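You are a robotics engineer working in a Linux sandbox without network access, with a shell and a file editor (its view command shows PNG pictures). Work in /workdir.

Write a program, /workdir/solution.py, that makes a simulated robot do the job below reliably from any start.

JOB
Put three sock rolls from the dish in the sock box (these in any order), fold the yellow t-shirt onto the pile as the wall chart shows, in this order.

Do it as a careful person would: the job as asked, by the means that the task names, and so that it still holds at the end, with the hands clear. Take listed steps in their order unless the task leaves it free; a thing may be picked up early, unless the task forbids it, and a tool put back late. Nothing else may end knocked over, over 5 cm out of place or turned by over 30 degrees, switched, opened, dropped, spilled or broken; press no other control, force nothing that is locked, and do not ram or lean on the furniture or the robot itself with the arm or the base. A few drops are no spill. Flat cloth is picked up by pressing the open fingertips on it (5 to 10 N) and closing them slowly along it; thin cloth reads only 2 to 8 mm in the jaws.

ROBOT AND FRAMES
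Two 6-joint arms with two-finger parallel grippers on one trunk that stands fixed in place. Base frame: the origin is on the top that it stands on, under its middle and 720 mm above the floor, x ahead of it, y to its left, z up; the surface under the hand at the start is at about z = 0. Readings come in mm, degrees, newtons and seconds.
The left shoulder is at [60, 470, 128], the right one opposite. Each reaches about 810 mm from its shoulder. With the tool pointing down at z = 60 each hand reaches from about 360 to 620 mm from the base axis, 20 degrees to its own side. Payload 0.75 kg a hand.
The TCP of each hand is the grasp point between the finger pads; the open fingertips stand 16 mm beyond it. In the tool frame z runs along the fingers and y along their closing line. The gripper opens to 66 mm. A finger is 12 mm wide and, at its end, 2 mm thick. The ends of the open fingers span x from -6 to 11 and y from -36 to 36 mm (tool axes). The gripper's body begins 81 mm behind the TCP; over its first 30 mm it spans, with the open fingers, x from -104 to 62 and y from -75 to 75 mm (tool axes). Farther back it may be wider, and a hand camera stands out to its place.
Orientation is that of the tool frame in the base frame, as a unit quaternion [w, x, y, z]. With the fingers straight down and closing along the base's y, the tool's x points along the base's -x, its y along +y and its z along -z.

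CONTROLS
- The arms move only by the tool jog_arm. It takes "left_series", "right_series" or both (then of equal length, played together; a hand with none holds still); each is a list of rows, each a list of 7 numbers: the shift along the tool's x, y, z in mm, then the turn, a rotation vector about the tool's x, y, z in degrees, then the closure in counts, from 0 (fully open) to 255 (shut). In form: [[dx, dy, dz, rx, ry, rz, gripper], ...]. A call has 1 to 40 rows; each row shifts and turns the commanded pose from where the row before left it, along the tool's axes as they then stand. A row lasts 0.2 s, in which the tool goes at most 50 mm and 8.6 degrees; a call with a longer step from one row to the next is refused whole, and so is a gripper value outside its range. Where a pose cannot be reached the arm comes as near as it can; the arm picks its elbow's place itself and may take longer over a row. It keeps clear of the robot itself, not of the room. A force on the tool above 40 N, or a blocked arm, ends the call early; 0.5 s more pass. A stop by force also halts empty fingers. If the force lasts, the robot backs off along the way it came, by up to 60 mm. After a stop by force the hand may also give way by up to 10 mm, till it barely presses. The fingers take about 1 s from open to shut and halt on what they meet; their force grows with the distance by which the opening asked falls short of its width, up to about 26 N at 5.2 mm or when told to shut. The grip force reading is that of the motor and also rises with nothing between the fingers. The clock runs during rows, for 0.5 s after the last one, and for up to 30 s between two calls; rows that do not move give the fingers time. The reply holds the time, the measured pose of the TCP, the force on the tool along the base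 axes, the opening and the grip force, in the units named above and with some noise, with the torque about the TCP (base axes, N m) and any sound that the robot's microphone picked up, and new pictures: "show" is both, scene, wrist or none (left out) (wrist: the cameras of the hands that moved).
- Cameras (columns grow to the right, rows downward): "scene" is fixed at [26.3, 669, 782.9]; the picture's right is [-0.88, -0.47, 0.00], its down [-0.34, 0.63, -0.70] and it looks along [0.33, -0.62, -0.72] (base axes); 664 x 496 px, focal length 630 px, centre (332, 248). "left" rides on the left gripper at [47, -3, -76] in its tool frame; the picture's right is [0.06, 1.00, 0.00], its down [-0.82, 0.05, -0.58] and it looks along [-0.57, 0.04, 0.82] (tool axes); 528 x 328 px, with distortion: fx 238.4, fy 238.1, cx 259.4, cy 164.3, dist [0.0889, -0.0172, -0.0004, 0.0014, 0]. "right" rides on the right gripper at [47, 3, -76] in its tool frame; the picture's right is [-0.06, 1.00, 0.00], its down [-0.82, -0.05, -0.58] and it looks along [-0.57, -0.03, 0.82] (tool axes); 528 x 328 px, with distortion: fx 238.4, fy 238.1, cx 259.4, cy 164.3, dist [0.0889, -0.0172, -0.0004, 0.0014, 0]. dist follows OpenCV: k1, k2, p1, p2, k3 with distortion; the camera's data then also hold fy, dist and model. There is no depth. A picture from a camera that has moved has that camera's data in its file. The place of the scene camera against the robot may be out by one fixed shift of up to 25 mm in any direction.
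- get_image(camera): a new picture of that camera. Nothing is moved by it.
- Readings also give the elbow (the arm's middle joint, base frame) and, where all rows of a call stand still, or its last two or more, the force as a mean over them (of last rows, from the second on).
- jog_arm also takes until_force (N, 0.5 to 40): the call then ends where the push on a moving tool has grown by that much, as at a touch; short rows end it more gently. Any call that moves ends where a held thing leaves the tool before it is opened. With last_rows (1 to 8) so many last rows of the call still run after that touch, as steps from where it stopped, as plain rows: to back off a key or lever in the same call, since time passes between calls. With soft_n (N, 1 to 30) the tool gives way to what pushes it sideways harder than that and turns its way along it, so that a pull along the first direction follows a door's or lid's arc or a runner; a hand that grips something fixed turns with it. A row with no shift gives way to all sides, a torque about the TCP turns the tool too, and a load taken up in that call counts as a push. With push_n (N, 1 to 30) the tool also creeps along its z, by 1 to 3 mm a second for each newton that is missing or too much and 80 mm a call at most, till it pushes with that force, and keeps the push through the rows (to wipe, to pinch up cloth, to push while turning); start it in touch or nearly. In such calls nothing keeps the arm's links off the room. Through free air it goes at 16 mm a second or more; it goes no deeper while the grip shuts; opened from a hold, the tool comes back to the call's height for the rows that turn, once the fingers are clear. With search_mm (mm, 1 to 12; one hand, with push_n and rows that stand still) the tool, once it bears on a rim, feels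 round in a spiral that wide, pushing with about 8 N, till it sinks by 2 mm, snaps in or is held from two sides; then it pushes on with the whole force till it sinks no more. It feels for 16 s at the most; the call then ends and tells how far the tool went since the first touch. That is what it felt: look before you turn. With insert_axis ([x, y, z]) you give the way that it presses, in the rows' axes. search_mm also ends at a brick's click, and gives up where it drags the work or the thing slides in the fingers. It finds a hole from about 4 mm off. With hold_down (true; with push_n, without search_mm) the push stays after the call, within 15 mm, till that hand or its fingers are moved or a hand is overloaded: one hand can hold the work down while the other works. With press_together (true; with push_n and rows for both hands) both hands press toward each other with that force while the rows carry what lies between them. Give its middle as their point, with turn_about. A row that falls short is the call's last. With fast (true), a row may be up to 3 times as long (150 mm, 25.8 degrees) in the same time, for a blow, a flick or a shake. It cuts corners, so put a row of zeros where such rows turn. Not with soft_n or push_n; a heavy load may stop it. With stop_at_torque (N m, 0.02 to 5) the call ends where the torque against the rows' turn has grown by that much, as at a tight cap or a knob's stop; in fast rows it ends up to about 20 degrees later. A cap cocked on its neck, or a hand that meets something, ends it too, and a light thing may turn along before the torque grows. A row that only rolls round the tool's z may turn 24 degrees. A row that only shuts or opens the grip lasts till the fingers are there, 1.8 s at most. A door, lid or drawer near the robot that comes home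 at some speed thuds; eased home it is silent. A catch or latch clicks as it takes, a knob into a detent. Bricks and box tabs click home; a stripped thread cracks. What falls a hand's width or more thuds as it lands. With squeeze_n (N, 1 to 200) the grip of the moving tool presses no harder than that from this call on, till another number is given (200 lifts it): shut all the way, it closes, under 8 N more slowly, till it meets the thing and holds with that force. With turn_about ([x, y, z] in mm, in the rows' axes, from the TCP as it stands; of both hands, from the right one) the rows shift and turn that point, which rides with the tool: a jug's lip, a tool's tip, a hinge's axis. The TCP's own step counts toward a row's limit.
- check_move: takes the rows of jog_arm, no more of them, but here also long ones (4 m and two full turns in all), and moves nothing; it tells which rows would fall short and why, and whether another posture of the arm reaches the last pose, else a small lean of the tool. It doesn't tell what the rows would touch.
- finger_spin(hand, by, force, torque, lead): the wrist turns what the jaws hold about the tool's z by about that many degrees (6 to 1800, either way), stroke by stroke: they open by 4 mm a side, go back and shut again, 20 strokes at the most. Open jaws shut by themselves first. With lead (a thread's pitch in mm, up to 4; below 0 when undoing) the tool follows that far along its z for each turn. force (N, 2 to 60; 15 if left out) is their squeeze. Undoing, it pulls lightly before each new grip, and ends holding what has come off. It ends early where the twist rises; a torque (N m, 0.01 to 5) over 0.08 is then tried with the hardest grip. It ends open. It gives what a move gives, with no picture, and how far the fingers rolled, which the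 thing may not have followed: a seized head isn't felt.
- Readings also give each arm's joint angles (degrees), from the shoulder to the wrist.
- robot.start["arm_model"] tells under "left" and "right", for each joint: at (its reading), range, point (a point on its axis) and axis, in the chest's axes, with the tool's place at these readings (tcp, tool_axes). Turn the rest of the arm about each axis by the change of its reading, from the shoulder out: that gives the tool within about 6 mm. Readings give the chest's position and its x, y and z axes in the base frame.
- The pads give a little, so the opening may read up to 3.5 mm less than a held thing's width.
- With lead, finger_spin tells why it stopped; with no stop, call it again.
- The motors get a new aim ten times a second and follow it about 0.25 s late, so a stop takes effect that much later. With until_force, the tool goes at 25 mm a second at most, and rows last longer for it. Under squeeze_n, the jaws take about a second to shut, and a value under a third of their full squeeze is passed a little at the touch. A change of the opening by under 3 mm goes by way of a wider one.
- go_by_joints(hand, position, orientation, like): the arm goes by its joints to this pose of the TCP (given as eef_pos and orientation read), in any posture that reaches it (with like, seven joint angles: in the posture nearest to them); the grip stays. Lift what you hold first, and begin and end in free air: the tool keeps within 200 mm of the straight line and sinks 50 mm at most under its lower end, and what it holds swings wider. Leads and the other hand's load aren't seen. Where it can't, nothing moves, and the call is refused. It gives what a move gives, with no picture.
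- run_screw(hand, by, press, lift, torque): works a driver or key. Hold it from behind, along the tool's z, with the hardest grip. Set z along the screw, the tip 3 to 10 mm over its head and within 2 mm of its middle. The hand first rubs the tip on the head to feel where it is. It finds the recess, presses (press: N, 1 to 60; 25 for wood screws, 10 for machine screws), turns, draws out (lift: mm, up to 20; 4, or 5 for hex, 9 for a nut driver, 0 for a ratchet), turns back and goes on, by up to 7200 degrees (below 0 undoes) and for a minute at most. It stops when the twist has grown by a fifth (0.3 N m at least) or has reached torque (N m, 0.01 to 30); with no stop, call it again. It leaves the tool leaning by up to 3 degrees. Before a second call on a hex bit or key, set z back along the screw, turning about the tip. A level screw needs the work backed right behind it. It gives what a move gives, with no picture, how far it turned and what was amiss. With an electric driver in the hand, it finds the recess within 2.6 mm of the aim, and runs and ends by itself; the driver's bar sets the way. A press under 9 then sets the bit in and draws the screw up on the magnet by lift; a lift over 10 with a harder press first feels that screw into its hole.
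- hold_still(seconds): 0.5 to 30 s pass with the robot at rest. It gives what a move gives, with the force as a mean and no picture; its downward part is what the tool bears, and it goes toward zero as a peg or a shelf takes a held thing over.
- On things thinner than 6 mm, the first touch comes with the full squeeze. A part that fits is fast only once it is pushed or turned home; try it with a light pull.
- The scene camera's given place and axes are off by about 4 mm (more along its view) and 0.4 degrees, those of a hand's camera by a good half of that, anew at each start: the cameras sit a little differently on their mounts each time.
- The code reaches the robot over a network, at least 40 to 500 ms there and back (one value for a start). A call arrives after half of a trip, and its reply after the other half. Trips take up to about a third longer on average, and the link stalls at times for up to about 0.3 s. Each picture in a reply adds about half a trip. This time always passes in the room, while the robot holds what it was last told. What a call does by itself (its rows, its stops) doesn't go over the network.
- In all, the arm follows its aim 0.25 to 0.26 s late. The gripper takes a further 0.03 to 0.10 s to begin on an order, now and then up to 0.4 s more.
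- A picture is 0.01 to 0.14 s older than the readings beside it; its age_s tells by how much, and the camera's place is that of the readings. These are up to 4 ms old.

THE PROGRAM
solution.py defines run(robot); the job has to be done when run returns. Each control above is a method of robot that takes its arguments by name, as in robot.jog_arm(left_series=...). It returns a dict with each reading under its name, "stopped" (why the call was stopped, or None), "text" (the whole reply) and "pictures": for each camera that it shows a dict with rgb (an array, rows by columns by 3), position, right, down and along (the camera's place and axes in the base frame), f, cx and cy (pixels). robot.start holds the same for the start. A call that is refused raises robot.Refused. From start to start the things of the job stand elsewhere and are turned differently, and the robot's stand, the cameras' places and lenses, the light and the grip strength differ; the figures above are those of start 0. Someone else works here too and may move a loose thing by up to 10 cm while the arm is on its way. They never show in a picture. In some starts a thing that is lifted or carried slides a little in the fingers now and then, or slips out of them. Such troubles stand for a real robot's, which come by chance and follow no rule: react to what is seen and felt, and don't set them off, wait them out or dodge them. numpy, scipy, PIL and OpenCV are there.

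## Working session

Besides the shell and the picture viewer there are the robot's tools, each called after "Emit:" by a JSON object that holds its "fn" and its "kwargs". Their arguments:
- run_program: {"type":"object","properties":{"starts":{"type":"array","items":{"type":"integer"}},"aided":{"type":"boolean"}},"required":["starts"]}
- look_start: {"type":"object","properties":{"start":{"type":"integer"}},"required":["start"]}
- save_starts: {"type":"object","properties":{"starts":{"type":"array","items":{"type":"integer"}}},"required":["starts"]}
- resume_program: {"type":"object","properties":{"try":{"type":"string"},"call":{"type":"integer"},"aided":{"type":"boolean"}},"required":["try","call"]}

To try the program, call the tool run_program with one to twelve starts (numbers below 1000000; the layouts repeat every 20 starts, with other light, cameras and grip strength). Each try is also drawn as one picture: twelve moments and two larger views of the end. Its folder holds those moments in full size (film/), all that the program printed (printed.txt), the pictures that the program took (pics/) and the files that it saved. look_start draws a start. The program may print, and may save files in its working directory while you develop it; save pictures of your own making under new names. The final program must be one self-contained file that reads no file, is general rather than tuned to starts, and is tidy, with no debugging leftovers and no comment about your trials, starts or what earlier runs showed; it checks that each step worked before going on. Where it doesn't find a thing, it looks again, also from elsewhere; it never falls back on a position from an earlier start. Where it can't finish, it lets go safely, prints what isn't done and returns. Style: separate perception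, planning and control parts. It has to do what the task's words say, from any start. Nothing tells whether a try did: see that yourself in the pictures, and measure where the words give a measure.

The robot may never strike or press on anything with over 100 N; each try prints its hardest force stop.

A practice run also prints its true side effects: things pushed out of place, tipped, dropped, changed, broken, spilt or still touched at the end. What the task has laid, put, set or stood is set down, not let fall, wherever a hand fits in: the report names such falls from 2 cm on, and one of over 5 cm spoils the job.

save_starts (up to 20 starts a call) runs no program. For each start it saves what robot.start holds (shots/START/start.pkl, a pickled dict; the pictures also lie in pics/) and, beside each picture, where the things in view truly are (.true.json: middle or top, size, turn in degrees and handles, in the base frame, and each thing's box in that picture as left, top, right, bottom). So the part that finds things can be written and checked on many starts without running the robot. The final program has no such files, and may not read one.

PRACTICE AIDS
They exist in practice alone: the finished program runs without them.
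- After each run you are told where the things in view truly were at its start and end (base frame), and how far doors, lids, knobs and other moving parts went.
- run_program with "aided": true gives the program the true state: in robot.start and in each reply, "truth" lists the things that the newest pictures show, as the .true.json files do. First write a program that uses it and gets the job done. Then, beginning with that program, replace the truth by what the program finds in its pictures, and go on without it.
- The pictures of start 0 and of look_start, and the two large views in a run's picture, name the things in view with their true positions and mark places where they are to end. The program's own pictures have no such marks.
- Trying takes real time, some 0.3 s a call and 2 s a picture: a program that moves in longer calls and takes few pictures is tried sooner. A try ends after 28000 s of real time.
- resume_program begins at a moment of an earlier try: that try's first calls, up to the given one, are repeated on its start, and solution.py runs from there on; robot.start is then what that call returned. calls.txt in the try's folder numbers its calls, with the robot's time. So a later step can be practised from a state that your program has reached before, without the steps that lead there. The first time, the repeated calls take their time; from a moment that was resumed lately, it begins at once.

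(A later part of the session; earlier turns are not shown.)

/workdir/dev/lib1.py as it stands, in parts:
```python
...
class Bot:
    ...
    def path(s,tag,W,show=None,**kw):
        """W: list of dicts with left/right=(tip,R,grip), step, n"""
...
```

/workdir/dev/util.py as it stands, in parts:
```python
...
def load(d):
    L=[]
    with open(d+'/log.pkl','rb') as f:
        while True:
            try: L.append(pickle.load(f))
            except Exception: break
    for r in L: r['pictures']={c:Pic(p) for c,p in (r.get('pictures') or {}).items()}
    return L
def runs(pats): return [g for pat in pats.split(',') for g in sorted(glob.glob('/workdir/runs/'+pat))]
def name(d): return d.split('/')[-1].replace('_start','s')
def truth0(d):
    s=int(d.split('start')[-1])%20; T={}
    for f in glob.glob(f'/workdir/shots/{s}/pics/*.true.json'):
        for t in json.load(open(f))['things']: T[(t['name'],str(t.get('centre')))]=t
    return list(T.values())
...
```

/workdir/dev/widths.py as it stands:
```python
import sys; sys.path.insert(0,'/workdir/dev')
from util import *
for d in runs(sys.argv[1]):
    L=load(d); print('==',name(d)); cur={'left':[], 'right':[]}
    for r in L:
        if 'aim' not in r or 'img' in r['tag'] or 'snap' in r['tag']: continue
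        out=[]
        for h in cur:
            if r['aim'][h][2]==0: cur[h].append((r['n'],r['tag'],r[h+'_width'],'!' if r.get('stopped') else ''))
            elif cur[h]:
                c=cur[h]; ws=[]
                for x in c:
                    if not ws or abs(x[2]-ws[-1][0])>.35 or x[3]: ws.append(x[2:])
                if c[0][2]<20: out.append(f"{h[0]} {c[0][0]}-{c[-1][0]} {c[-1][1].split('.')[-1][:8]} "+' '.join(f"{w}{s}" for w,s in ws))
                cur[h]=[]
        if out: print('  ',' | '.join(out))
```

```bash
cd /workdir && cat runs/010_start40/log.txt | cut -c1-260 | tail -90; ls runs/010_start40 runs/010_start40/film
```

```text
55 sides.look img  
56 snap look  
    truth [[566, -26, 31], [563, -83, 22], [243, -97, 25], [255, -119, 4], [155, -74, 2]] top 39.0 c [349.0, -76.0, 9.0]
strip [572.4 -65.8   0. ] -176.9 4.4 len [ -7.8 427.3] [[15.0, -85.0, 73.0], [100.0, -91.0, 87.0], [200.0, -87.0, 88.0], [300.0, -86.0, 92.0], [385.0, -91.0, 90.0]]
57 pat.approach r31 t382.2 real289  | l [388   5  50] e[-1  0  5] F[-4  5  1] w66.0 | r [ 203 -227  622] e[-3 -1  1] F[-1  1 -1] w64.6
58 pat r17 t386.6 real301  | l [510  14  48] e[2 0 3] F[ 0  1 -4] w66.0 | r [ 203 -227  622] e[-4 -1  1] F[ 1  1 -1] w64.6
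59  r6 t388.7 real302  | l [438 184 205] e[ 0 -3  5] F[ 8 -6  4] w66.0 | r [ 202 -227  622] e[-4 -2  2] F[0 1 0] w64.6
60 snap look pat  
    truth [[567, -26, 25], [562, -82, 22], [243, -97, 25], [255, -119, 4], [156, -73, 2]] top 39.0 c [349.0, -75.0, 9.0]
61 scoop.approach r21 t394.2 real307  | l [550  22  48] e[ 2 -2  6] F[-11  10  -1] w36.3 | r [ 553 -148   44] e[-4 -4  2] F[-5 -2  2] w35.6
62 hem_up.scoop r3 t395.9 real309  | l [551  14  24] e[ 3 -2  8] F[-5  5  0] w36.3 | r [ 554 -139   20] e[-2 -3  3] F[2 1 2] w35.6
63 hem_up.scoop r4 t397.5 real313  | l [550   7  13] e[ 4 -2 14] F[-3  4  5] w36.3 | r [ 555 -127    6] e[-3 -4  4] F[-13  -8   4] w35.6
64 hem_up.scoop img  
65 hem_up.scoop img  
66 hem_up.scoop r9 t401.2 real334  | l [548   7   7] e[ 3 -2 11] F[-8  7  5] w3.9 | r [ 555 -122    5] e[-3  1  6] F[-10  -5   3] w4.8
67 hem_up.scoop img  
68 hem_up.scoop img  
hem half 80.15359748921927
69 hem_up.roll_over r19 t407.1 real379  | l [368 -13 179] e[-1 -2  2] F[ 6 -5 -1] w2.3 | r [ 372 -141  176] e[-4  1 -1] F[7 2 0] w3.9
70 snap hem  
    truth [[357, -38, 191], [331, -129, 171], [244, -98, 25], [255, -119, 4], [157, -71, 2]] top 193.0 c [313.0, -83.0, 43.0]
71 hem_up.roll_over r16 t411.9 real416  | l [191 -19  31] e[ 2  3 -1] F[-2  6  2] w2.5 | r [ 195 -154   33] e[-2 -3  1] F[2 0 3] w3.9
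72 snap hem  
    truth [[171, -15, 22], [185, -163, 13], [242, -99, 21], [255, -119, 4], [156, -71, 2]] top 51.0 c [270.0, -85.0, 15.0]
73 hem_up.roll_over img  
74 hem_up.roll_over img  
75 roll_over.release r8 t416.0 real448  | l [188  19 101] e[ 1  1 -1] F[ 2 -6 -3] w23.9 | r [ 196 -193  101] e[-3 -2 -1] F[-1  1 -5] w24.4
76 hem_up.look r40 t425.4 real456  | l [218 210 608] e[-5  2  2] F[0 0 4] w63.0 | r [ 218 -213  604] e[-3  0  1] F[ -4  -1 -11] w63.5
77 hem_up.look r4 t427.1 real458  | l [200 229 623] e[-6  3  2] F[ -3  -1 -10] w66.0 | r [ 204 -225  621] e[-2  1  1] F[-1  0 -5] w63.5
78 hem_up.look img  
79 hem_up.look img  
80 snap look  
    truth [[170, -9, 14], [185, -164, 14], [242, -97, 21], [255, -119, 4], [156, -71, 2]] top 51.0 c [270.0, -85.0, 15.0]
packet [200.1 427.1 -92.8  99.9]
81 scoop.approach r40 t437.7 real471  | l [196  64 142] e[0 1 3] F[1 0 2] w60.7 | r [ 203 -193  138] e[-2 -2 -1] F[0 0 3] w60.5
82 scoop.approach r4 t439.3 real473  | l [197  -3  46] e[0 1 0] F[-2  7  1] w60.7 | r [ 202 -166   46] e[-3 -2 -1] F[0 1 4] w60.5
83 turn_over.scoop r3 t440.8 real478  | l [197 -11  21] e[0 1 0] F[-3  6  1] w60.7 | r [ 203 -158   20] e[-1 -2  0] F[0 0 2] w60.5
84 turn_over.scoop r3 t442.8 real492  | l [197 -23  11] e[0 0 1] F[0 3 2] w59.8 | r [ 204 -147   12] e[-2 -3  1] F[ -5 -17  14] w62.1
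85 turn_over.scoop img  
86 turn_over.scoop img  
87 turn_over.scoop r9 t446.5 real530  | l [198 -27  10] e[ 1 -4  7] F[ 1 -3  6] w9.0 | r [ 205 -140    8] e[-1  4  5] F[-1 -1  6] w9.9
88 turn_over.scoop img  
89 turn_over.scoop img  
shift 88.5935400617126
90 turn_over.roll_over r23 t453.2 real601  | l [256 -18 186] e[-4 -2  3] F[  5 -12  -1] w7.4 | r [ 262 -144  182] e[-6  1 -2] F[ 4  9 -1] w8.5
91 snap turn  
    truth [[269, -14, 219], [266, -160, 205], [263, -100, 142], [243, -114, 128], [269, -81, 219]] top 237.0 c [253.0, -86.0, 123.0]
92 turn_over.roll_over r11 t456.9 real637  | l [446 -11  28] e[-6 -5  8] F[-6  0  1] w7.6 | r [ 450 -129   23] e[-9  5  3] F[-6  2  2] w8.7
93 snap turn  
    truth [[474, 6, 40], [469, -144, 41], [430, -92, 14], [401, -111, 28], [494, -56, 9]] top 60.0 c [402.0, -79.0, 20.0]
94 turn_over.roll_over img  
95 turn_over.roll_over img  
96 roll_over.release r9 t461.3 real671  | l [447  34  91] e[-3  0  1] F[ 0  0 -4] w23.9 | r [ 457 -175   87] e[-4 -1 -3] F[ 1  0 -3] w24.6
97 turn_over.look r17 t465.7 real675  | l [203 230 620] e[-4  4  0] F[-1  0 -5] w65.8 | r [ 202 -225  621] e[-5  1  0] F[-1  2 -6] w66.0
98 turn_over.look img  
99 turn_over.look img  
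100 snap look  
    truth [[489, -3, 2], [483, -149, 18], [431, -96, 14], [402, -114, 30], [501, -65, 2]] top 53.0 c [405.0, -83.0, 18.0]
fit [425.3 -85.9   0. ] 3.6 10.8 [-112.7   82.1  -99.8  102.5]
101 drag r26 t473.5 real683  | l [325 -72 228] e[-5 -2  5] F[-2  3  0] w65.8 | r [ 200 -226  622] e[-7  0  1] F[3 0 3] w66.0
102 drag img  
103 scoop.approach r22 t479.5 real688  | l [325 -72 227] e[-5 -2  4] F[-1  3  1] w65.8 | r [ 419 -177   50] e[-6 -1  4] F[1 0 3] w60.0
104 drag.scoop r3 t480.9 real692  | l [325 -72 227] e[-5 -2  4] F[0 2 0] w65.8 | r [ 421 -170   24] e[-4 -2  3] F[2 1 3] w60.0
105 drag.scoop r4 t482.6 real701  | l [325 -72 226] e[-5 -2  3] F[-2  3  0] w65.8 | r [ 423 -159   11] e[-5 -3  4] F[-8 -8  6] w60.3
106 drag.scoop img  
107 drag.scoop r9 t485.8 real722  | l [325 -73 226] e[-5 -3  3] F[-1  3  0] w65.8 | r [ 426 -152    8] e[-1  4  8] F[-3 -1  9] w9.0
108 drag.scoop img  
109 drag r10 t489.3 real747  | l [325 -73 226] e[-5 -3  3] F[-2  2  0] w65.8 | r [ 403 -283   38] e[-1  0 -2] F[ 7  2 -3] w8.5
110 snap drag  
    truth [[494, -145, 2], [466, -288, 34], [421, -230, 16], [392, -242, 36], [496, -208, 2]] top 61.0 c [399.0, -214.0, 23.0]
111 drag img  
112 drag r7 t492.6 real776  | l [324 -73 225] e[-5 -3  2] F[0 2 0] w65.8 | r [ 376 -408   93] e[-5  3 -2] F[ 3  1 -5] w8.5
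113 snap drag  
    truth [[484, -308, 2], [438, -422, 86], [399, -364, 50], [372, -358, 73], [466, -371, 17]] top 115.0 c [381.0, -347.0, 48.0]
114 drag img  
115 drag r3 t495.1 real796  | l [324 -73 225] e[-5 -3  2] F[-3  6 -3] w65.8 | r [ 367 -467   74] e[-3  2 -1] F[ 5 -1 -2] w8.3
116 snap drag  
    truth [[478, -364, 9], [431, -477, 74], [394, -413, 55], [365, -414, 71], [472, -394, 44]] top 98.0 c [377.0, -392.0, 50.0]
117 drag img  
118 drag r3 t497.6 real821  | l [325 -73 225] e[-5 -3  2] F[-4  4 -2] w65.8 | r [ 357 -523   56] e[-2  5  0] F[5 0 3] w8.1
119 snap drag  
    truth [[469, -409, 26], [419, -530, 72], [385, -469, 55], [356, -467, 67], [464, -451, 44]] top 90.0 c [369.0, -443.0, 53.0]
120 drag img  
121 drag.release r8 t501.1 real848  | l [325 -74 225] e[-5 -3  2] F[-3  4 -2] w65.8 | r [ 345 -568  124] e[-6 -1 -2] F[ 1  1 -4] w20.0
122 drag.result r20 t506.0 real853  | l [325 -74 224] e[-5 -3  1] F[-2  3 -2] w65.8 | r [ 421 -427  337] e[-5  0 -1] F[ 0 -1 -3] w66.0
123 drag.result img  
124 snap end  
    truth [[468, -411, 24], [421, -535, 62], [386, -467, 55], [358, -465, 69], [466, -449, 44]] top 84.0 c [369.0, -443.0, 53.0]
125 drag.result img  
RESULT [ -7.    4.5  83.9 205.7 184.9]
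runs/010_start40:
calls.txt
film
film.png
log.pkl
log.txt
pics
printed.txt
solution.py
state.pkl

runs/010_start40/film:
00_281s.png
01_285s.png
02_318s.png
03_338s.png
04_362s.png
05_375s.png
06_412s.png
07_453s.png
08_457s.png
09_490s.png
10_498s.png
11_508s.png
```

```bash
cd /workdir && python3 dev/show.py '010*' 3 1 'crop:^(56|72|80|91|93|100) ' 'zoomp:^(119|124) ' 'pile:^123 '
```

```text
9
```

View /workdir/tmp/m.png

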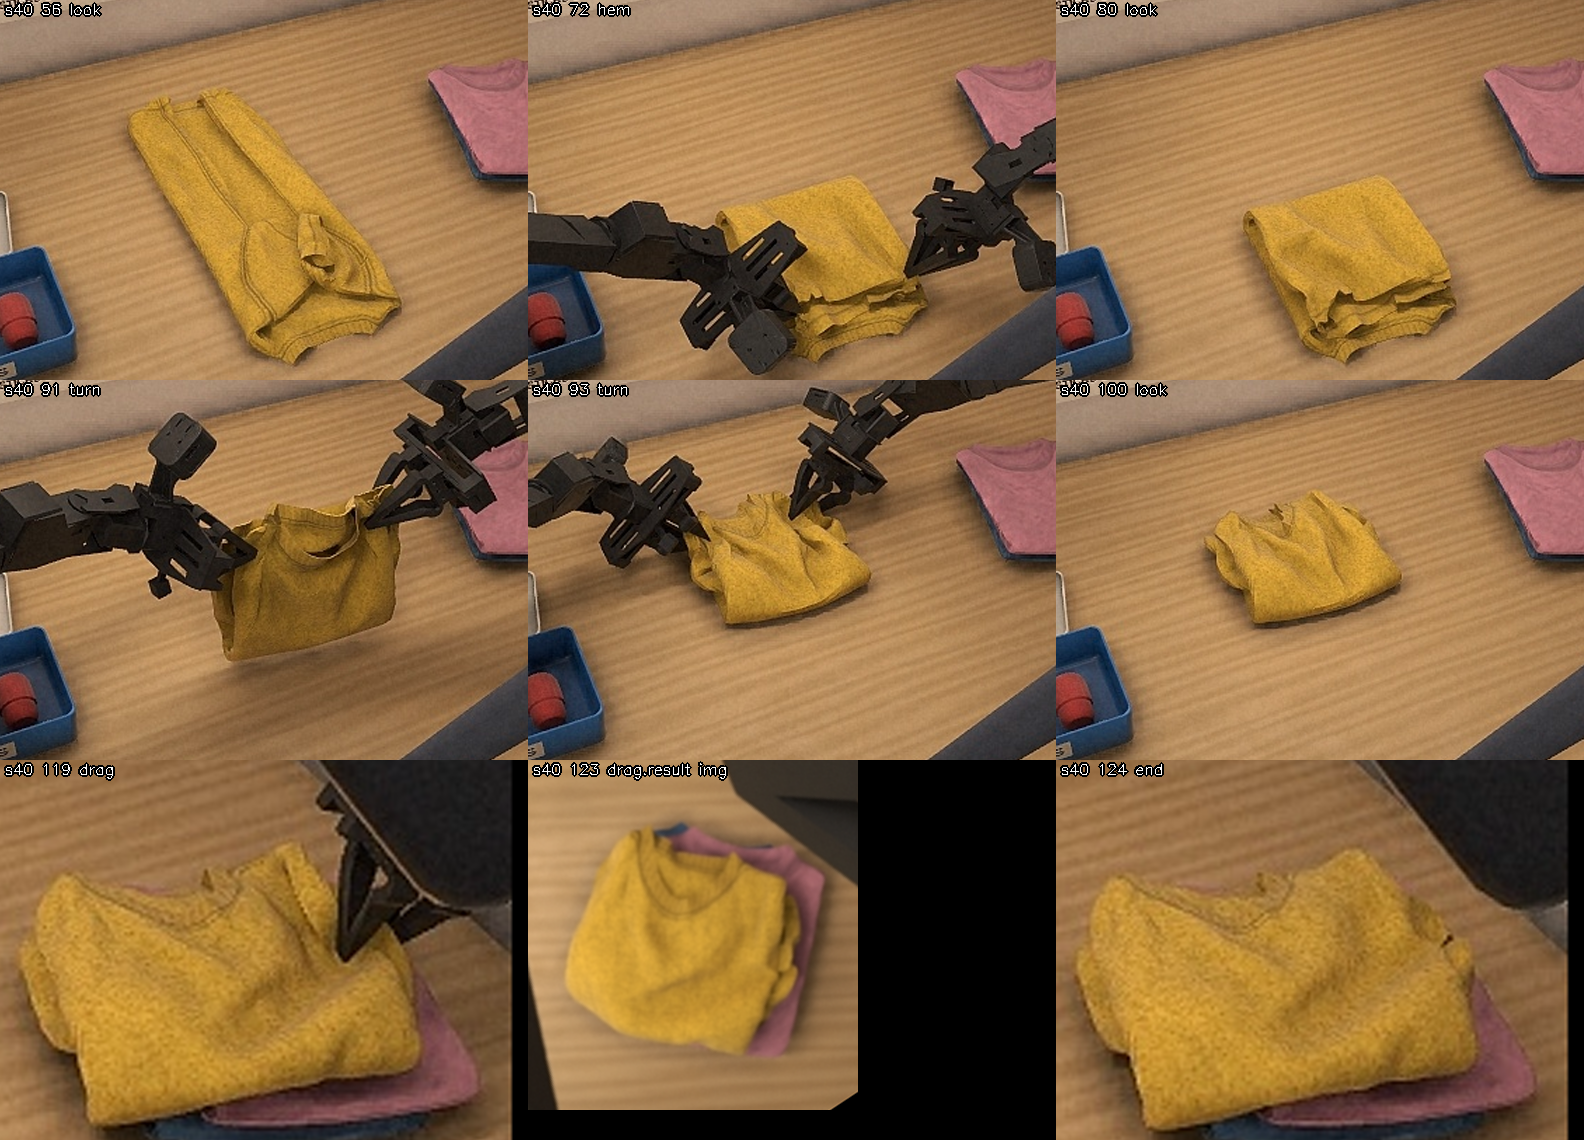

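```bash
cd /workdir && python3 dev/show.py '010*' 3 1 'left:^(64|67|73|85|88|94) ' 'right:^(65|68|74|86|89|95) '
```

```text
12
```

View /workdir/tmp/m.png

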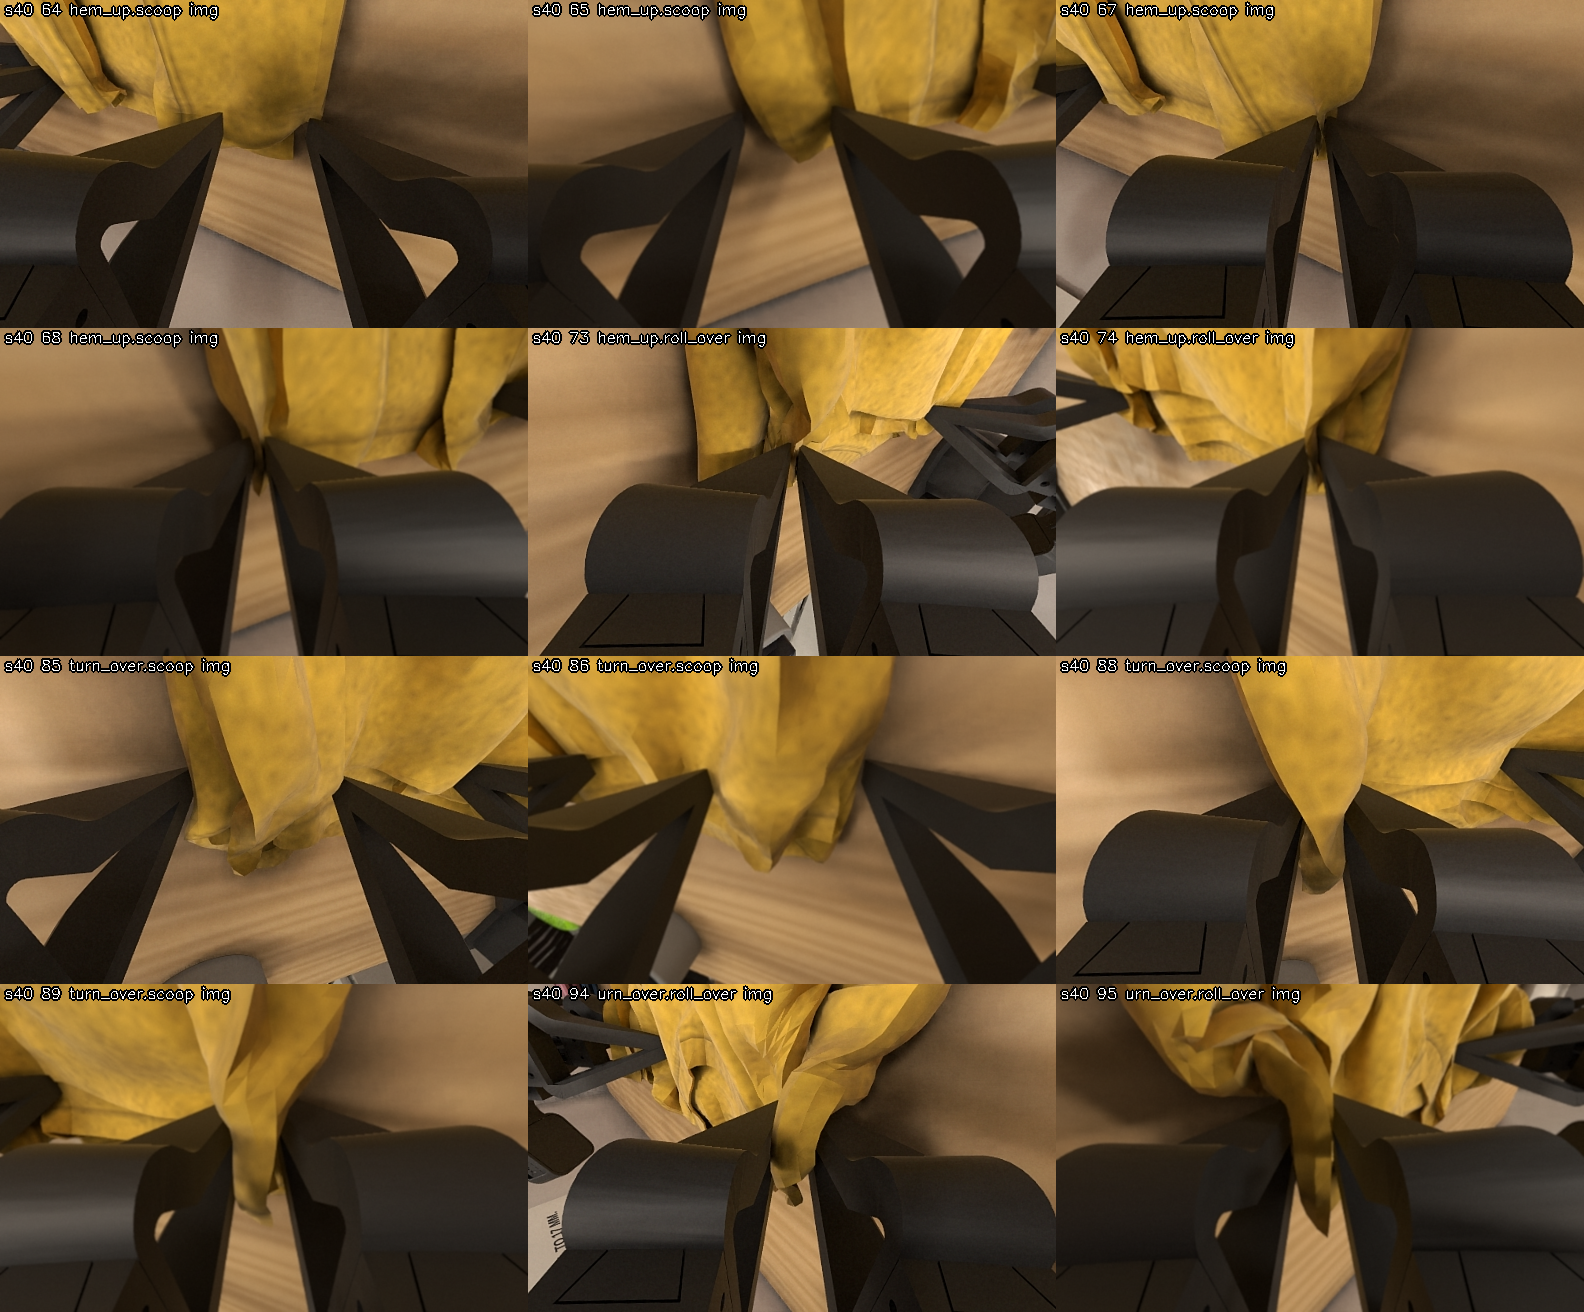

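```bash
cd /workdir && python3 dev/show.py '008_start4[0-5]' 5 0.8 'top:snap look$:0:5' && cp tmp/m.png tmp/a.png && python3 dev/show.py '008_start4[6-9],008_start5*' 5 0.8 'top:snap look$:0:5'; python3 dev/widths.py '008*' | grep -E '==|hang' | cut -c1-150
```

```text
19
30
== 008s40
   l 88-102 hang_and 6.2 5.1 4.1 3.7 | r 88-102 hang_and 3.9
   l 112-117 hang_and 3.2 2.8 | r 112-117 hang_and 2.8
   l 136-140 hang_and 2.1 | r 129-140 hang_and 3.9 3.0
== 008s41
   l 88-105 hang_and 4.2 3.8 3.5! | r 88-105 hang_and 4.5 3.5 0.0!
== 008s42
   l 88-101 hang_and 4.3 | r 88-101 hang_and 4.3 2.6
== 008s43
   l 88-104 hang_and 5.2 4.8 3.6 3.2 | r 88-104 hang_and 3.4
   l 114-119 hang_and 2.9 | r 114-119 hang_and 3.5
== 008s44
== 008s45
   l 112-126 hang_and 2.6 | r 112-126 hang_and 3.7 3.3 2.9
   l 136-142 hang_and 2.9 1.1 0.0! | r 136-142 hang_and 2.6 2.2 2.2!
   l 152-157 hang_and 2.4 | r 152-157 hang_and 2.2
== 008s46
   l 88-102 hang_and 3.8 | r 88-102 hang_and 4.5 3.8
   l 112-117 hang_and 4.5 3.2 | r 112-117 hang_and 3.2
== 008s47
   l 89-103 hang_and 3.4 | r 89-103 hang_and 4.8 4.2 3.4
   l 114-119 hang_and 2.5 | r 114-119 hang_and 2.5
   l 129-134 hang_and 3.4 | r 129-134 hang_and 3.9 2.2
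   l 144-149 hang_and 3.4 | r 144-149 hang_and 7.6 2.2
   l 159-164 hang_and 3.6 | r 159-164 hang_and 6.2 4.2
== 008s48
   l 88-104 hang_and 2.9 | r 88-104 hang_and 2.6
   l 114-120 hang_and 1.9 1.0 1.0! | r 114-120 hang_and 2.9 2.2 2.2!
   l 130-135 hang_and 3.8 3.2 | r 130-135 hang_and 3.2
   l 145-156 hang_and 3.2 2.2 | r 152-156 hang_and 0.6 1.0
   l 166-171 hang_and 1.9 | r 166-171 hang_and 3.2
== 008s49
   l 89-104 hang_and 3.6 3.0 | r 89-104 hang_and 3.6
   l 115-120 hang_and 3.1 | r 115-120 hang_and 2.7
== 008s50
   l 88-105 hang_and 5.0 4.3 0.0! | r 88-105 hang_and 5.2 4.7 2.5 2.5!
   l 117-124 hang_and 4.5 | r 117-124 hang_and 5.6 5.0 2.9
   l 134-139 hang_and 2.3 | r 134-139 hang_and 3.6 3.2
== 008s51
   l 88-104 hang_and 4.2 3.8 3.4 | r 88-104 hang_and 3.6
   l 114-119 hang_and 2.1 | r 114-119 hang_and 2.1
   l 130-135 hang_and 2.1 | r 130-135 hang_and 3.8
   l 146-151 hang_and 1.9 | r 146-151 hang_and 2.1
```

View /workdir/tmp/a.png

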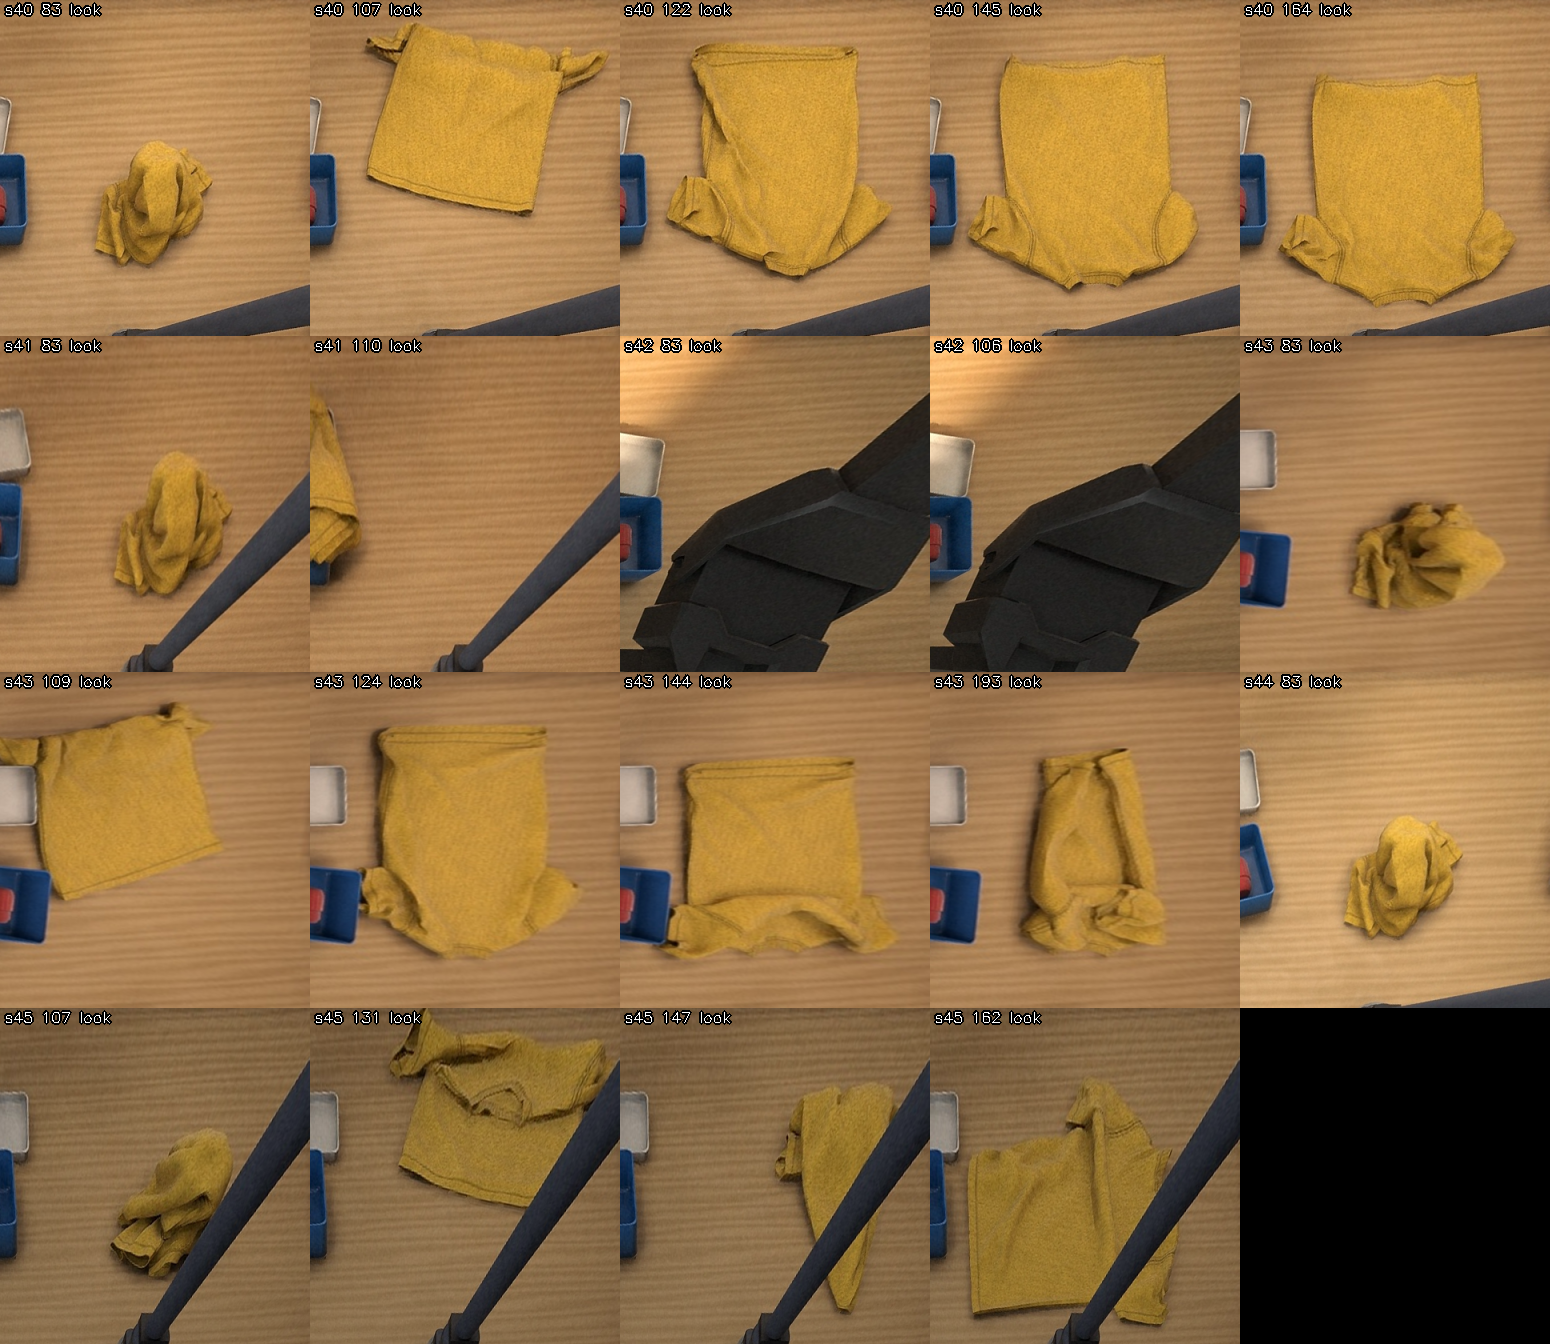

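View /workdir/tmp/m.png

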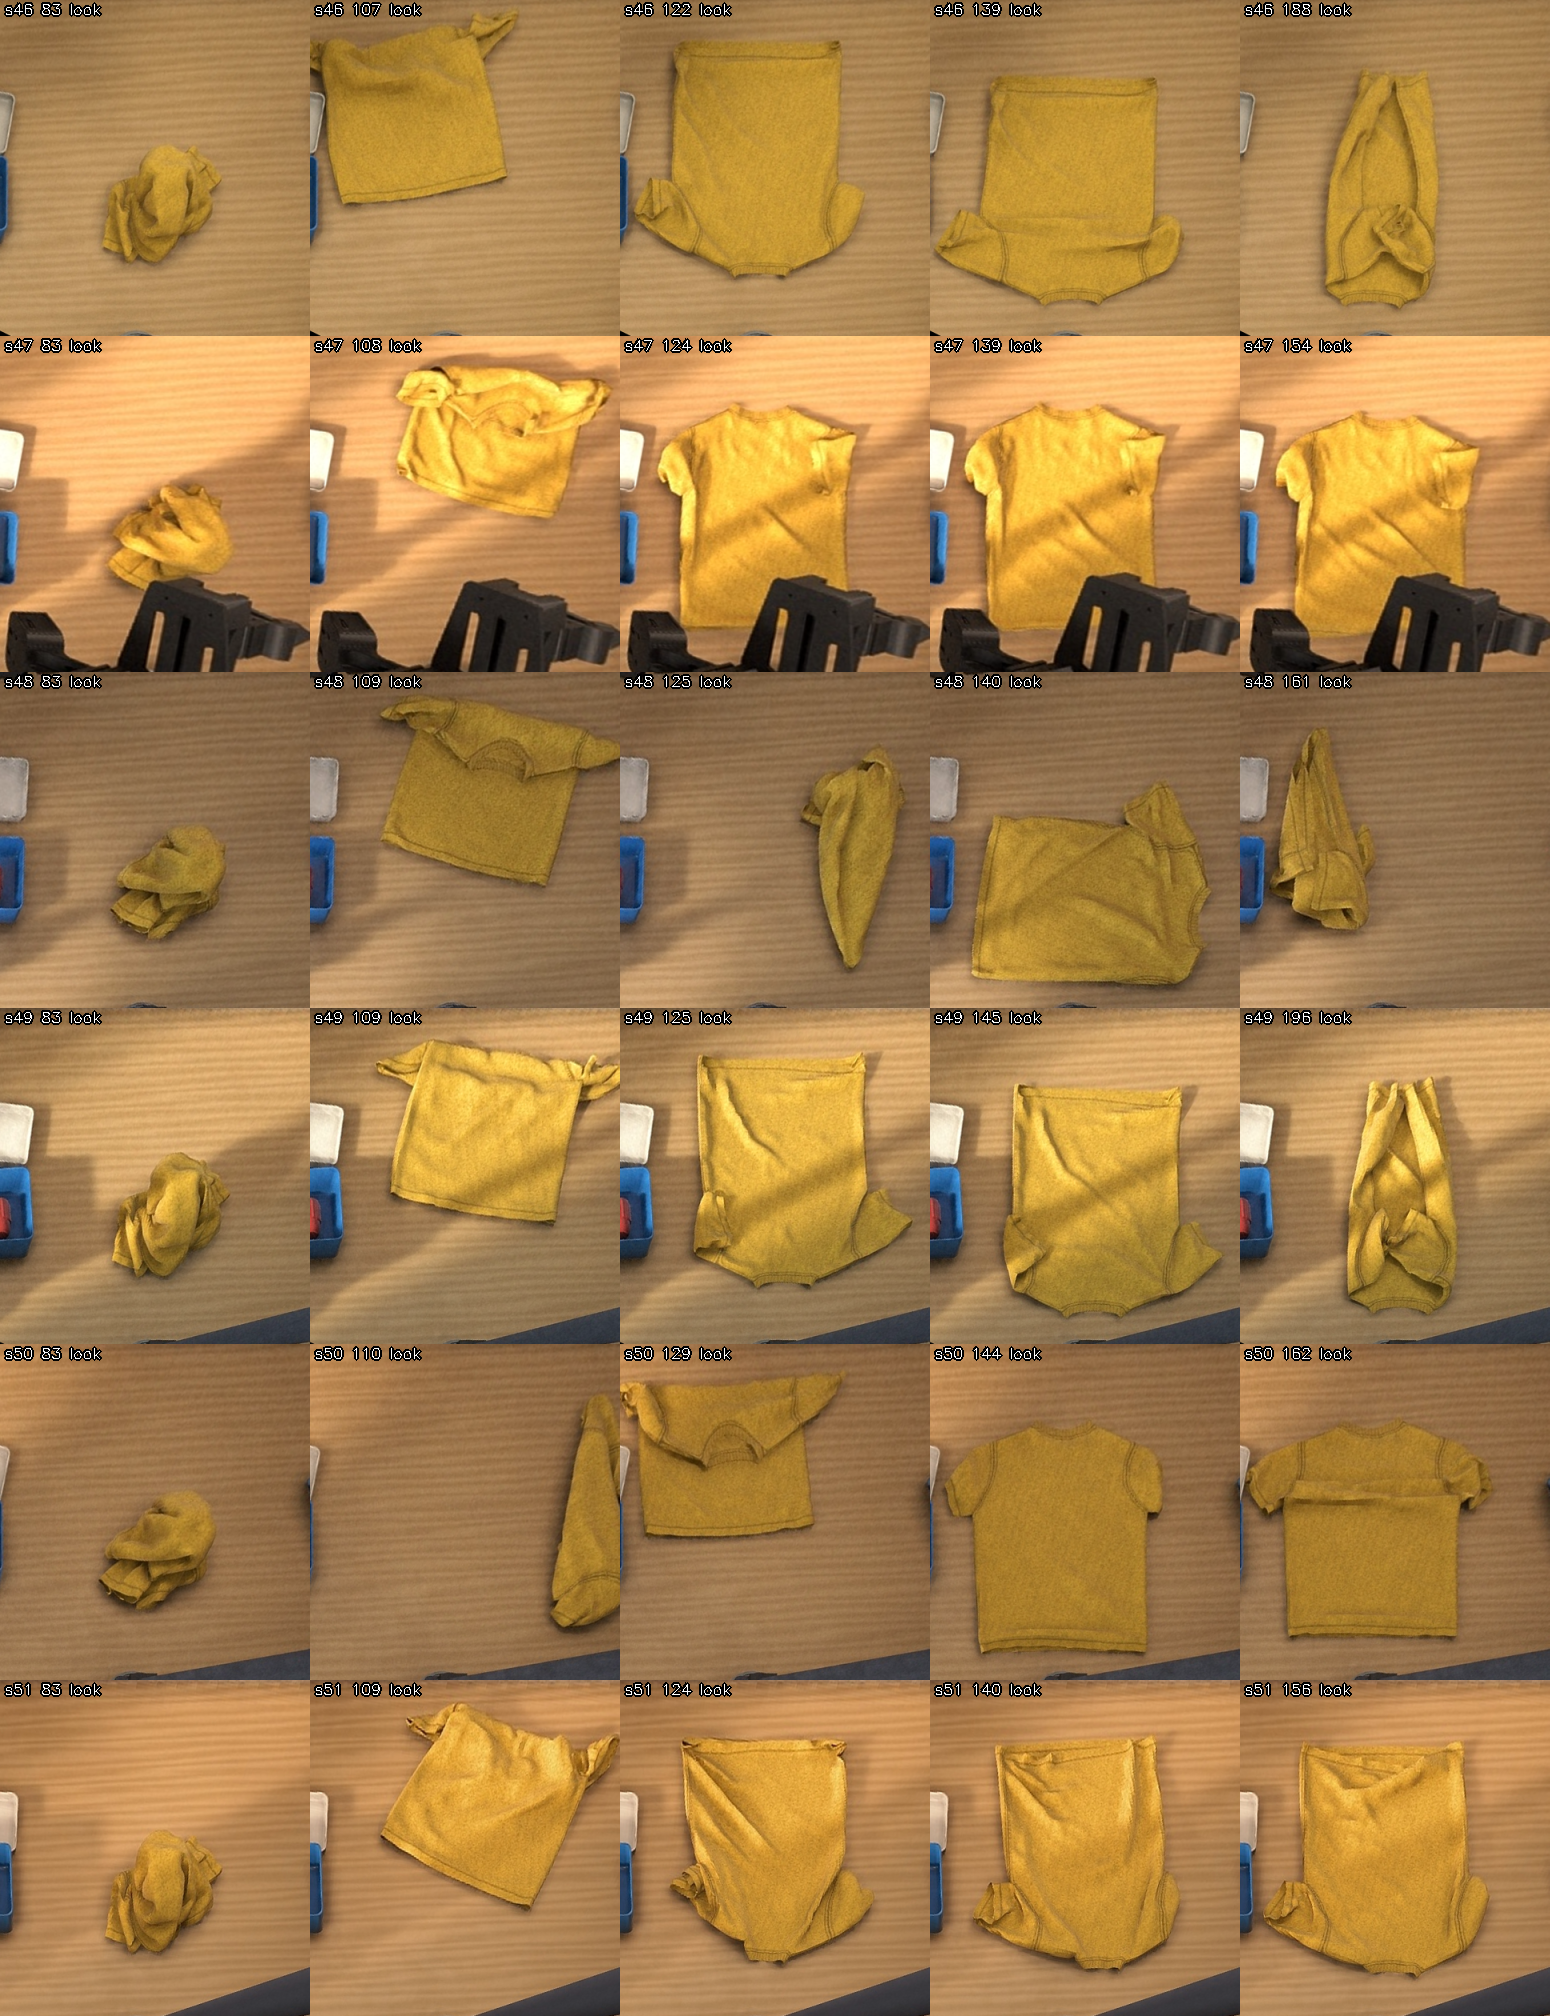

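```bash
cd /workdir && python3 - <<'E'
import sys; sys.path.insert(0,'dev')
from util import *
for s in range(20):
    T=truth0(f'x_start{s}')
    if s==0: print(sorted(set(t['name'] for t in T))); print([t for t in T if 'pink' in t['name'] or 'yellow' in t['name']])
    p=[t for t in T if 'pink' in t['name']][0]; b=[t for t in T if 'blue' in t['name'] and 'shirt' in t['name']]
    print(s,np.round(p['centre']),[p[k] for k in p if 'turn' in k or 'yaw' in k],b and (np.round(b[0]['centre']),[b[0][k] for k in b[0] if 'turn' in k or 'yaw' in k]))
E
python3 dev/show.py '010*' 3 .8 'left:^(114|117|120) '
```

```text
['dish', 'folded blue t-shirt', 'folded pink t-shirt', 'small yellow t-shirt', 'sock box', 'sock roll']
[{'name': 'small yellow t-shirt', 'centre': [288.0, -51.0, 32.0], 'corners': [[217.0, 49.0, 4.0], [187.0, 0.0, 4.0], [336.0, -168.0, 8.0], [387.0, -95.0, 2.0]], 'top_z': 111.0, 'own_corners': [[209.0, -55.0, 1.0], [281.0, -47.0, 1.0], [337.0, -149.0, 1.0], [233.0, 26.0, 1.0]], 'lies_open': 0.21, 'neck': [372.0, -73.0, 5.0], 'box': [-21, -11, 54, 88]}, {'name': 'folded pink t-shirt', 'centre': [382.0, -460.0, 31.0], 'size': [189.0, 229.0, 21.0], 'yaw': -102.0, 'tilt': 0, 'foot_top_z': [21.0, 42.0]}]
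0 [ 382. -460.   31.] [-102.0] (array([ 389., -473.,   10.]), [-105.0])
1 [ 399. -445.   31.] [-72.0] (array([ 412., -445.,   10.]), [-75.0])
2 [ 282. -434.   31.] [-93.0] (array([ 287., -448.,   10.]), [-97.0])
3 [ 420. -439.   31.] [-95.0] (array([ 430., -453.,   10.]), [-98.0])
4 [ 357. -435.   31.] [-104.0] (array([ 365., -447.,   10.]), [-107.0])
5 [ 374. -440.   31.] [-91.0] (array([ 384., -450.,   10.]), [-94.0])
6 [ 431. -452.   31.] [-83.0] (array([ 444., -454.,   10.]), [-85.0])
7 [ 382. -448.   31.] [-102.0] (array([ 390., -461.,   10.]), [-105.0])
8 [ 397. -453.   31.] [-113.0] (array([ 402., -460.,   10.]), [-116.0])
9 [ 383. -457.   31.] [-106.0] (array([ 390., -468.,   10.]), [-108.0])
10 [ 352. -449.   31.] [-71.0] (array([ 365., -450.,   10.]), [-74.0])
11 [ 301. -461.   31.] [-76.0] (array([ 314., -460.,   10.]), [-79.0])
12 [ 369. -439.   31.] [-107.0] (array([ 376., -449.,   10.]), [-109.0])
13 [ 432. -445.   31.] [-89.0] (array([ 443., -453.,   10.]), [-92.0])
14 [ 402. -434.   31.] [-121.0] (array([ 405., -442.,   10.]), [-123.0])
15 [ 295. -441.   31.] [-68.0] (array([ 308., -444.,   10.]), [-70.0])
16 [ 387. -443.   31.] [-80.0] (array([ 400., -442.,   10.]), [-82.0])
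17 [ 410. -452.   31.] [-105.0] (array([ 417., -463.,   10.]), [-108.0])
18 [ 440. -449.   31.] [-94.0] (array([ 449., -461.,   10.]), [-96.0])
19 [ 405. -439.   31.] [-71.0] (array([ 419., -440.,   10.]), [-74.0])
3
```

View /workdir/tmp/m.png

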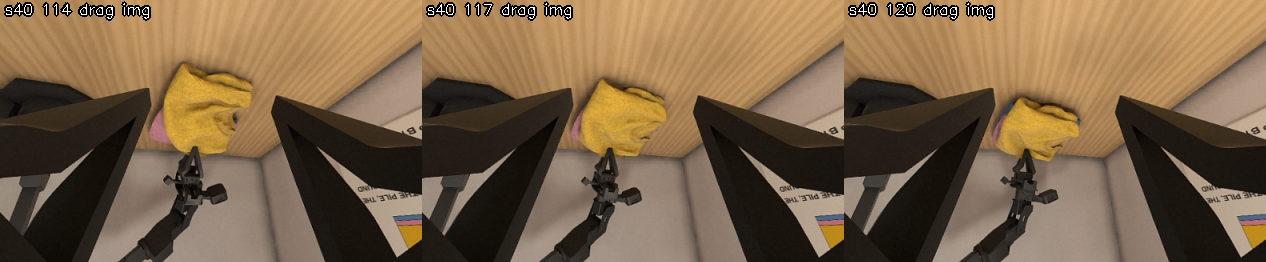

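```bash
cd /workdir && grep -E '^(11[2-9]|12[0-3]) ' runs/008_start48/log.txt | cut -c1-230; grep -E '^(13[6-9]|14[0-4]) ' runs/008_start45/log.txt | cut -c1-230; tail -5 runs/008_start44/log.txt | cut -c1-250; tail -3 runs/008_start42/log.txt | cut -c1-250; python3 - <<'E'
import sys; sys.path.insert(0,'dev')
from util import *
for d in runs('008*'):
    L=[r for r in load(d) if 'hang_and_lay' in r['tag'] and 'let_go' not in r['tag']]; o=[]
    for r in L:
        if r['n']>L[0]['n']+14 or r['left_eef_pos'][2]<400: break
        o.append(f"{r['left_eef_pos'][1]-r['right_eef_pos'][1]-28:.0f}:{(r.get('right_mean force',r['right_wrist_force'])[1]-r.get('left_mean force',r['left_wrist_force'])[1])/2:.1f}")
    print(name(d),*o)
E
grep -h "left the tool" runs/008*/log.txt runs/010*/log.txt | cut -c1-200 | awk '{print $2}' | sort | uniq -c; python3 - <<'E'
import sys; sys.path.insert(0,'/workdir/dev')
from util import *
print([r['stopped'] for r in load('/workdir/runs/008_start48') if r.get('stopped')][:2])
E
```

```text
112 spread.take img  
113 take.pinch r7 t175.9 real505  | l [376 103   4] e[ 3 -2  8] F[0 0 9] w19.8 | r [ 305 -163    4] e[3 3 8] F[-1  0 14] w20.2
114 take.pinch r7 t177.9 real523  | l [376 103   4] e[ 3 -2  8] F[-2  1 10] w1.9 | r [ 305 -163    4] e[3 3 8] F[-1 -1 15] w2.9
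115 spread.take img  
116 spread.take img  
117 spread.take r1 t179.1 real534  | l [373 108  10] e[ 0  3 -2] F[ 0  0 -4] w1.0 | r [ 303 -167   11] e[ 0 -1 -1] F[ 0  0 -4] w2.2
118 spread.hang_and_lay r13 t179.9 real540 stopped in row 1 (left hand): the held thing left the tool; the comman | l [376 106  19] e[  37  -10 -471] F[1 0 3] w1.0 | r [ 305 -165   19] e[ -34    3 -471] F[0 0 3] w2.2
119 spread.hang_and_lay r14 t183.3 real567  | l [340 117 484] e[ 2  1 -6] F[-5  3 -7] w1.0 | r [ 339 -170  482] e[ 0 -2 -8] F[-5 -2 -6] w1.9
120 spread.hang_and_lay r24 t188.8 real601  | l [126 118  12] e[ 1  2 -2] F[ 0 -1  3] w1.0 | r [ 127 -172    9] e[ 2 -4 -5] F[0 1 3] w2.2
121 hang_and_lay.let_go r6 t190.7 real611  | l [102 116  79] e[-1  0 -5] F[ 0  0 -5] w22.4 | r [ 104 -168   78] e[ 1  0 -6] F[ 1  0 -4] w21.8
122 spread.look r32 t197.7 real618  | l [210 227 618] e[ 3  1 -2] F[ -4   0 -11] w64.0 | r [ 208 -227  617] e[ 2 -1 -4] F[-2  1 -8] w65.9
123 spread.look img  
136 take.pinch r7 t235.3 real588  | l [392  61   7] e[ 4 -5 11] F[ 4 -3 15] w2.9 | r [ 333 -177    7] e[ 5  3 11] F[-3 -4 15] w2.6
137 spread.take img  
138 spread.take img  
139 spread.take r1 t236.7 real601  | l [389  66  11] e[ 1 -1 -1] F[ 2 -3 -3] w1.1 | r [ 328 -182   10] e[ 1 -1 -2] F[ 1 -1 -5] w2.2
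140 spread.hang_and_lay r13 t237.9 real608 stopped in row 3 (left hand): the held thing left the tool; the comman | l [388  66  40] e[  30  -40 -450] F[ 1 -2  2] w0.0 | r [ 330 -179   37] e[ -29  -26 -453] F[0 2 2] w2.2
141 spread.hang_and_lay r13 t241.2 real630  | l [359 107 485] e[ 0  1 -5] F[-6  4 -8] w0.0 | r [ 361 -154  481] e[ 2 -2 -9] F[-6 -2 -8] w2.0
142 spread.hang_and_lay r24 t246.9 real664  | l [127 107  11] e[ 2  0 -3] F[ 2 -2  3] w0.0 | r [ 126 -153    9] e[ 1  0 -5] F[2 0 4] w2.0
143 hang_and_lay.let_go r6 t248.7 real676  | l [103 107  77] e[ 0  1 -7] F[ 1  0 -4] w21.8 | r [ 102 -153   78] e[-1 -1 -6] F[ 0  0 -4] w22.4
144 spread.look r33 t256.1 real683  | l [208 227 617] e[ 1  2 -4] F[-3 -1 -8] w65.8 | r [ 209 -226  617] e[ 2  0 -3] F[ -3   0 -10] w64.5
    ~~~~~~~~~~^^
  File "solution.py", line 753, in run
    raise Obstructed(stop)
<run_path>.Obstructed: out of reach

    raise Obstructed(stop)
<run_path>.Obstructed: out of reach

008s40 189:-3.5 223:4.9 259:4.5 292:4.2 328:4.1 363:3.6 397:4.1 428:7.3 460:10.2 492:15.9
008s41 199:-3.0 231:4.8 267:4.2 301:3.9 337:3.8 372:3.2 407:3.1 442:3.3 475:4.2 507:8.4 540:10.4 570:1.6 579:1.6
008s42 183:-3.2 219:4.6 255:4.4 291:4.2 328:3.6 362:3.9 395:5.1 428:8.0 454:13.4
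008s43 187:-3.1 223:5.0 258:4.9 294:4.4 331:3.7 365:3.5 399:4.5 432:7.3 463:11.4 495:16.6 531:15.7 557:26.3
008s44 196:-3.9 232:5.0 267:4.4 302:4.2 337:4.0 373:3.6 407:3.9 441:5.7 477:2.3 477:2.3 512:2.1 548:2.4 584:2.2 581:2.2
008s45 186:-3.7 217:5.4 253:4.7 287:4.4 324:4.1 360:3.9 394:4.1 428:5.8 458:11.0 489:17.0
008s46 196:-3.0 228:5.1 262:4.5 297:4.0 334:4.0 367:3.8 401:3.7 434:4.5 465:7.3 496:12.3
008s47 193:-2.9 223:4.9 257:4.7 293:3.5 329:4.0 362:4.1 396:5.0 427:8.8 459:13.6 486:22.3
008s48 191:-3.0 222:4.8 257:4.5 293:4.1 329:3.6 364:3.5 399:3.9 435:3.5 469:3.9 501:7.4 529:14.0 556:24.4
008s49 188:-3.8 221:4.7 256:4.4 291:4.3 328:3.4 364:3.5 400:3.6 433:4.7 463:9.1 498:9.2 525:16.6
008s50 179:-3.3 214:4.5 248:4.4 286:3.9 321:4.1 355:4.0 392:4.5 429:3.4 464:4.6 501:3.2 501:3.2 536:1.5 572:1.4
008s51 193:-3.3 225:4.6 259:4.4 294:4.1 330:3.7 365:3.5 397:4.2 432:5.7 464:8.5 494:14.7 530:14.8 556:26.0
      1 hem_up.take
      5 spread.hang_and_lay
      1 take.pinch
['stopped in row 1 (left hand): the held thing left the tool; the commanded pose is now the measured one']
```

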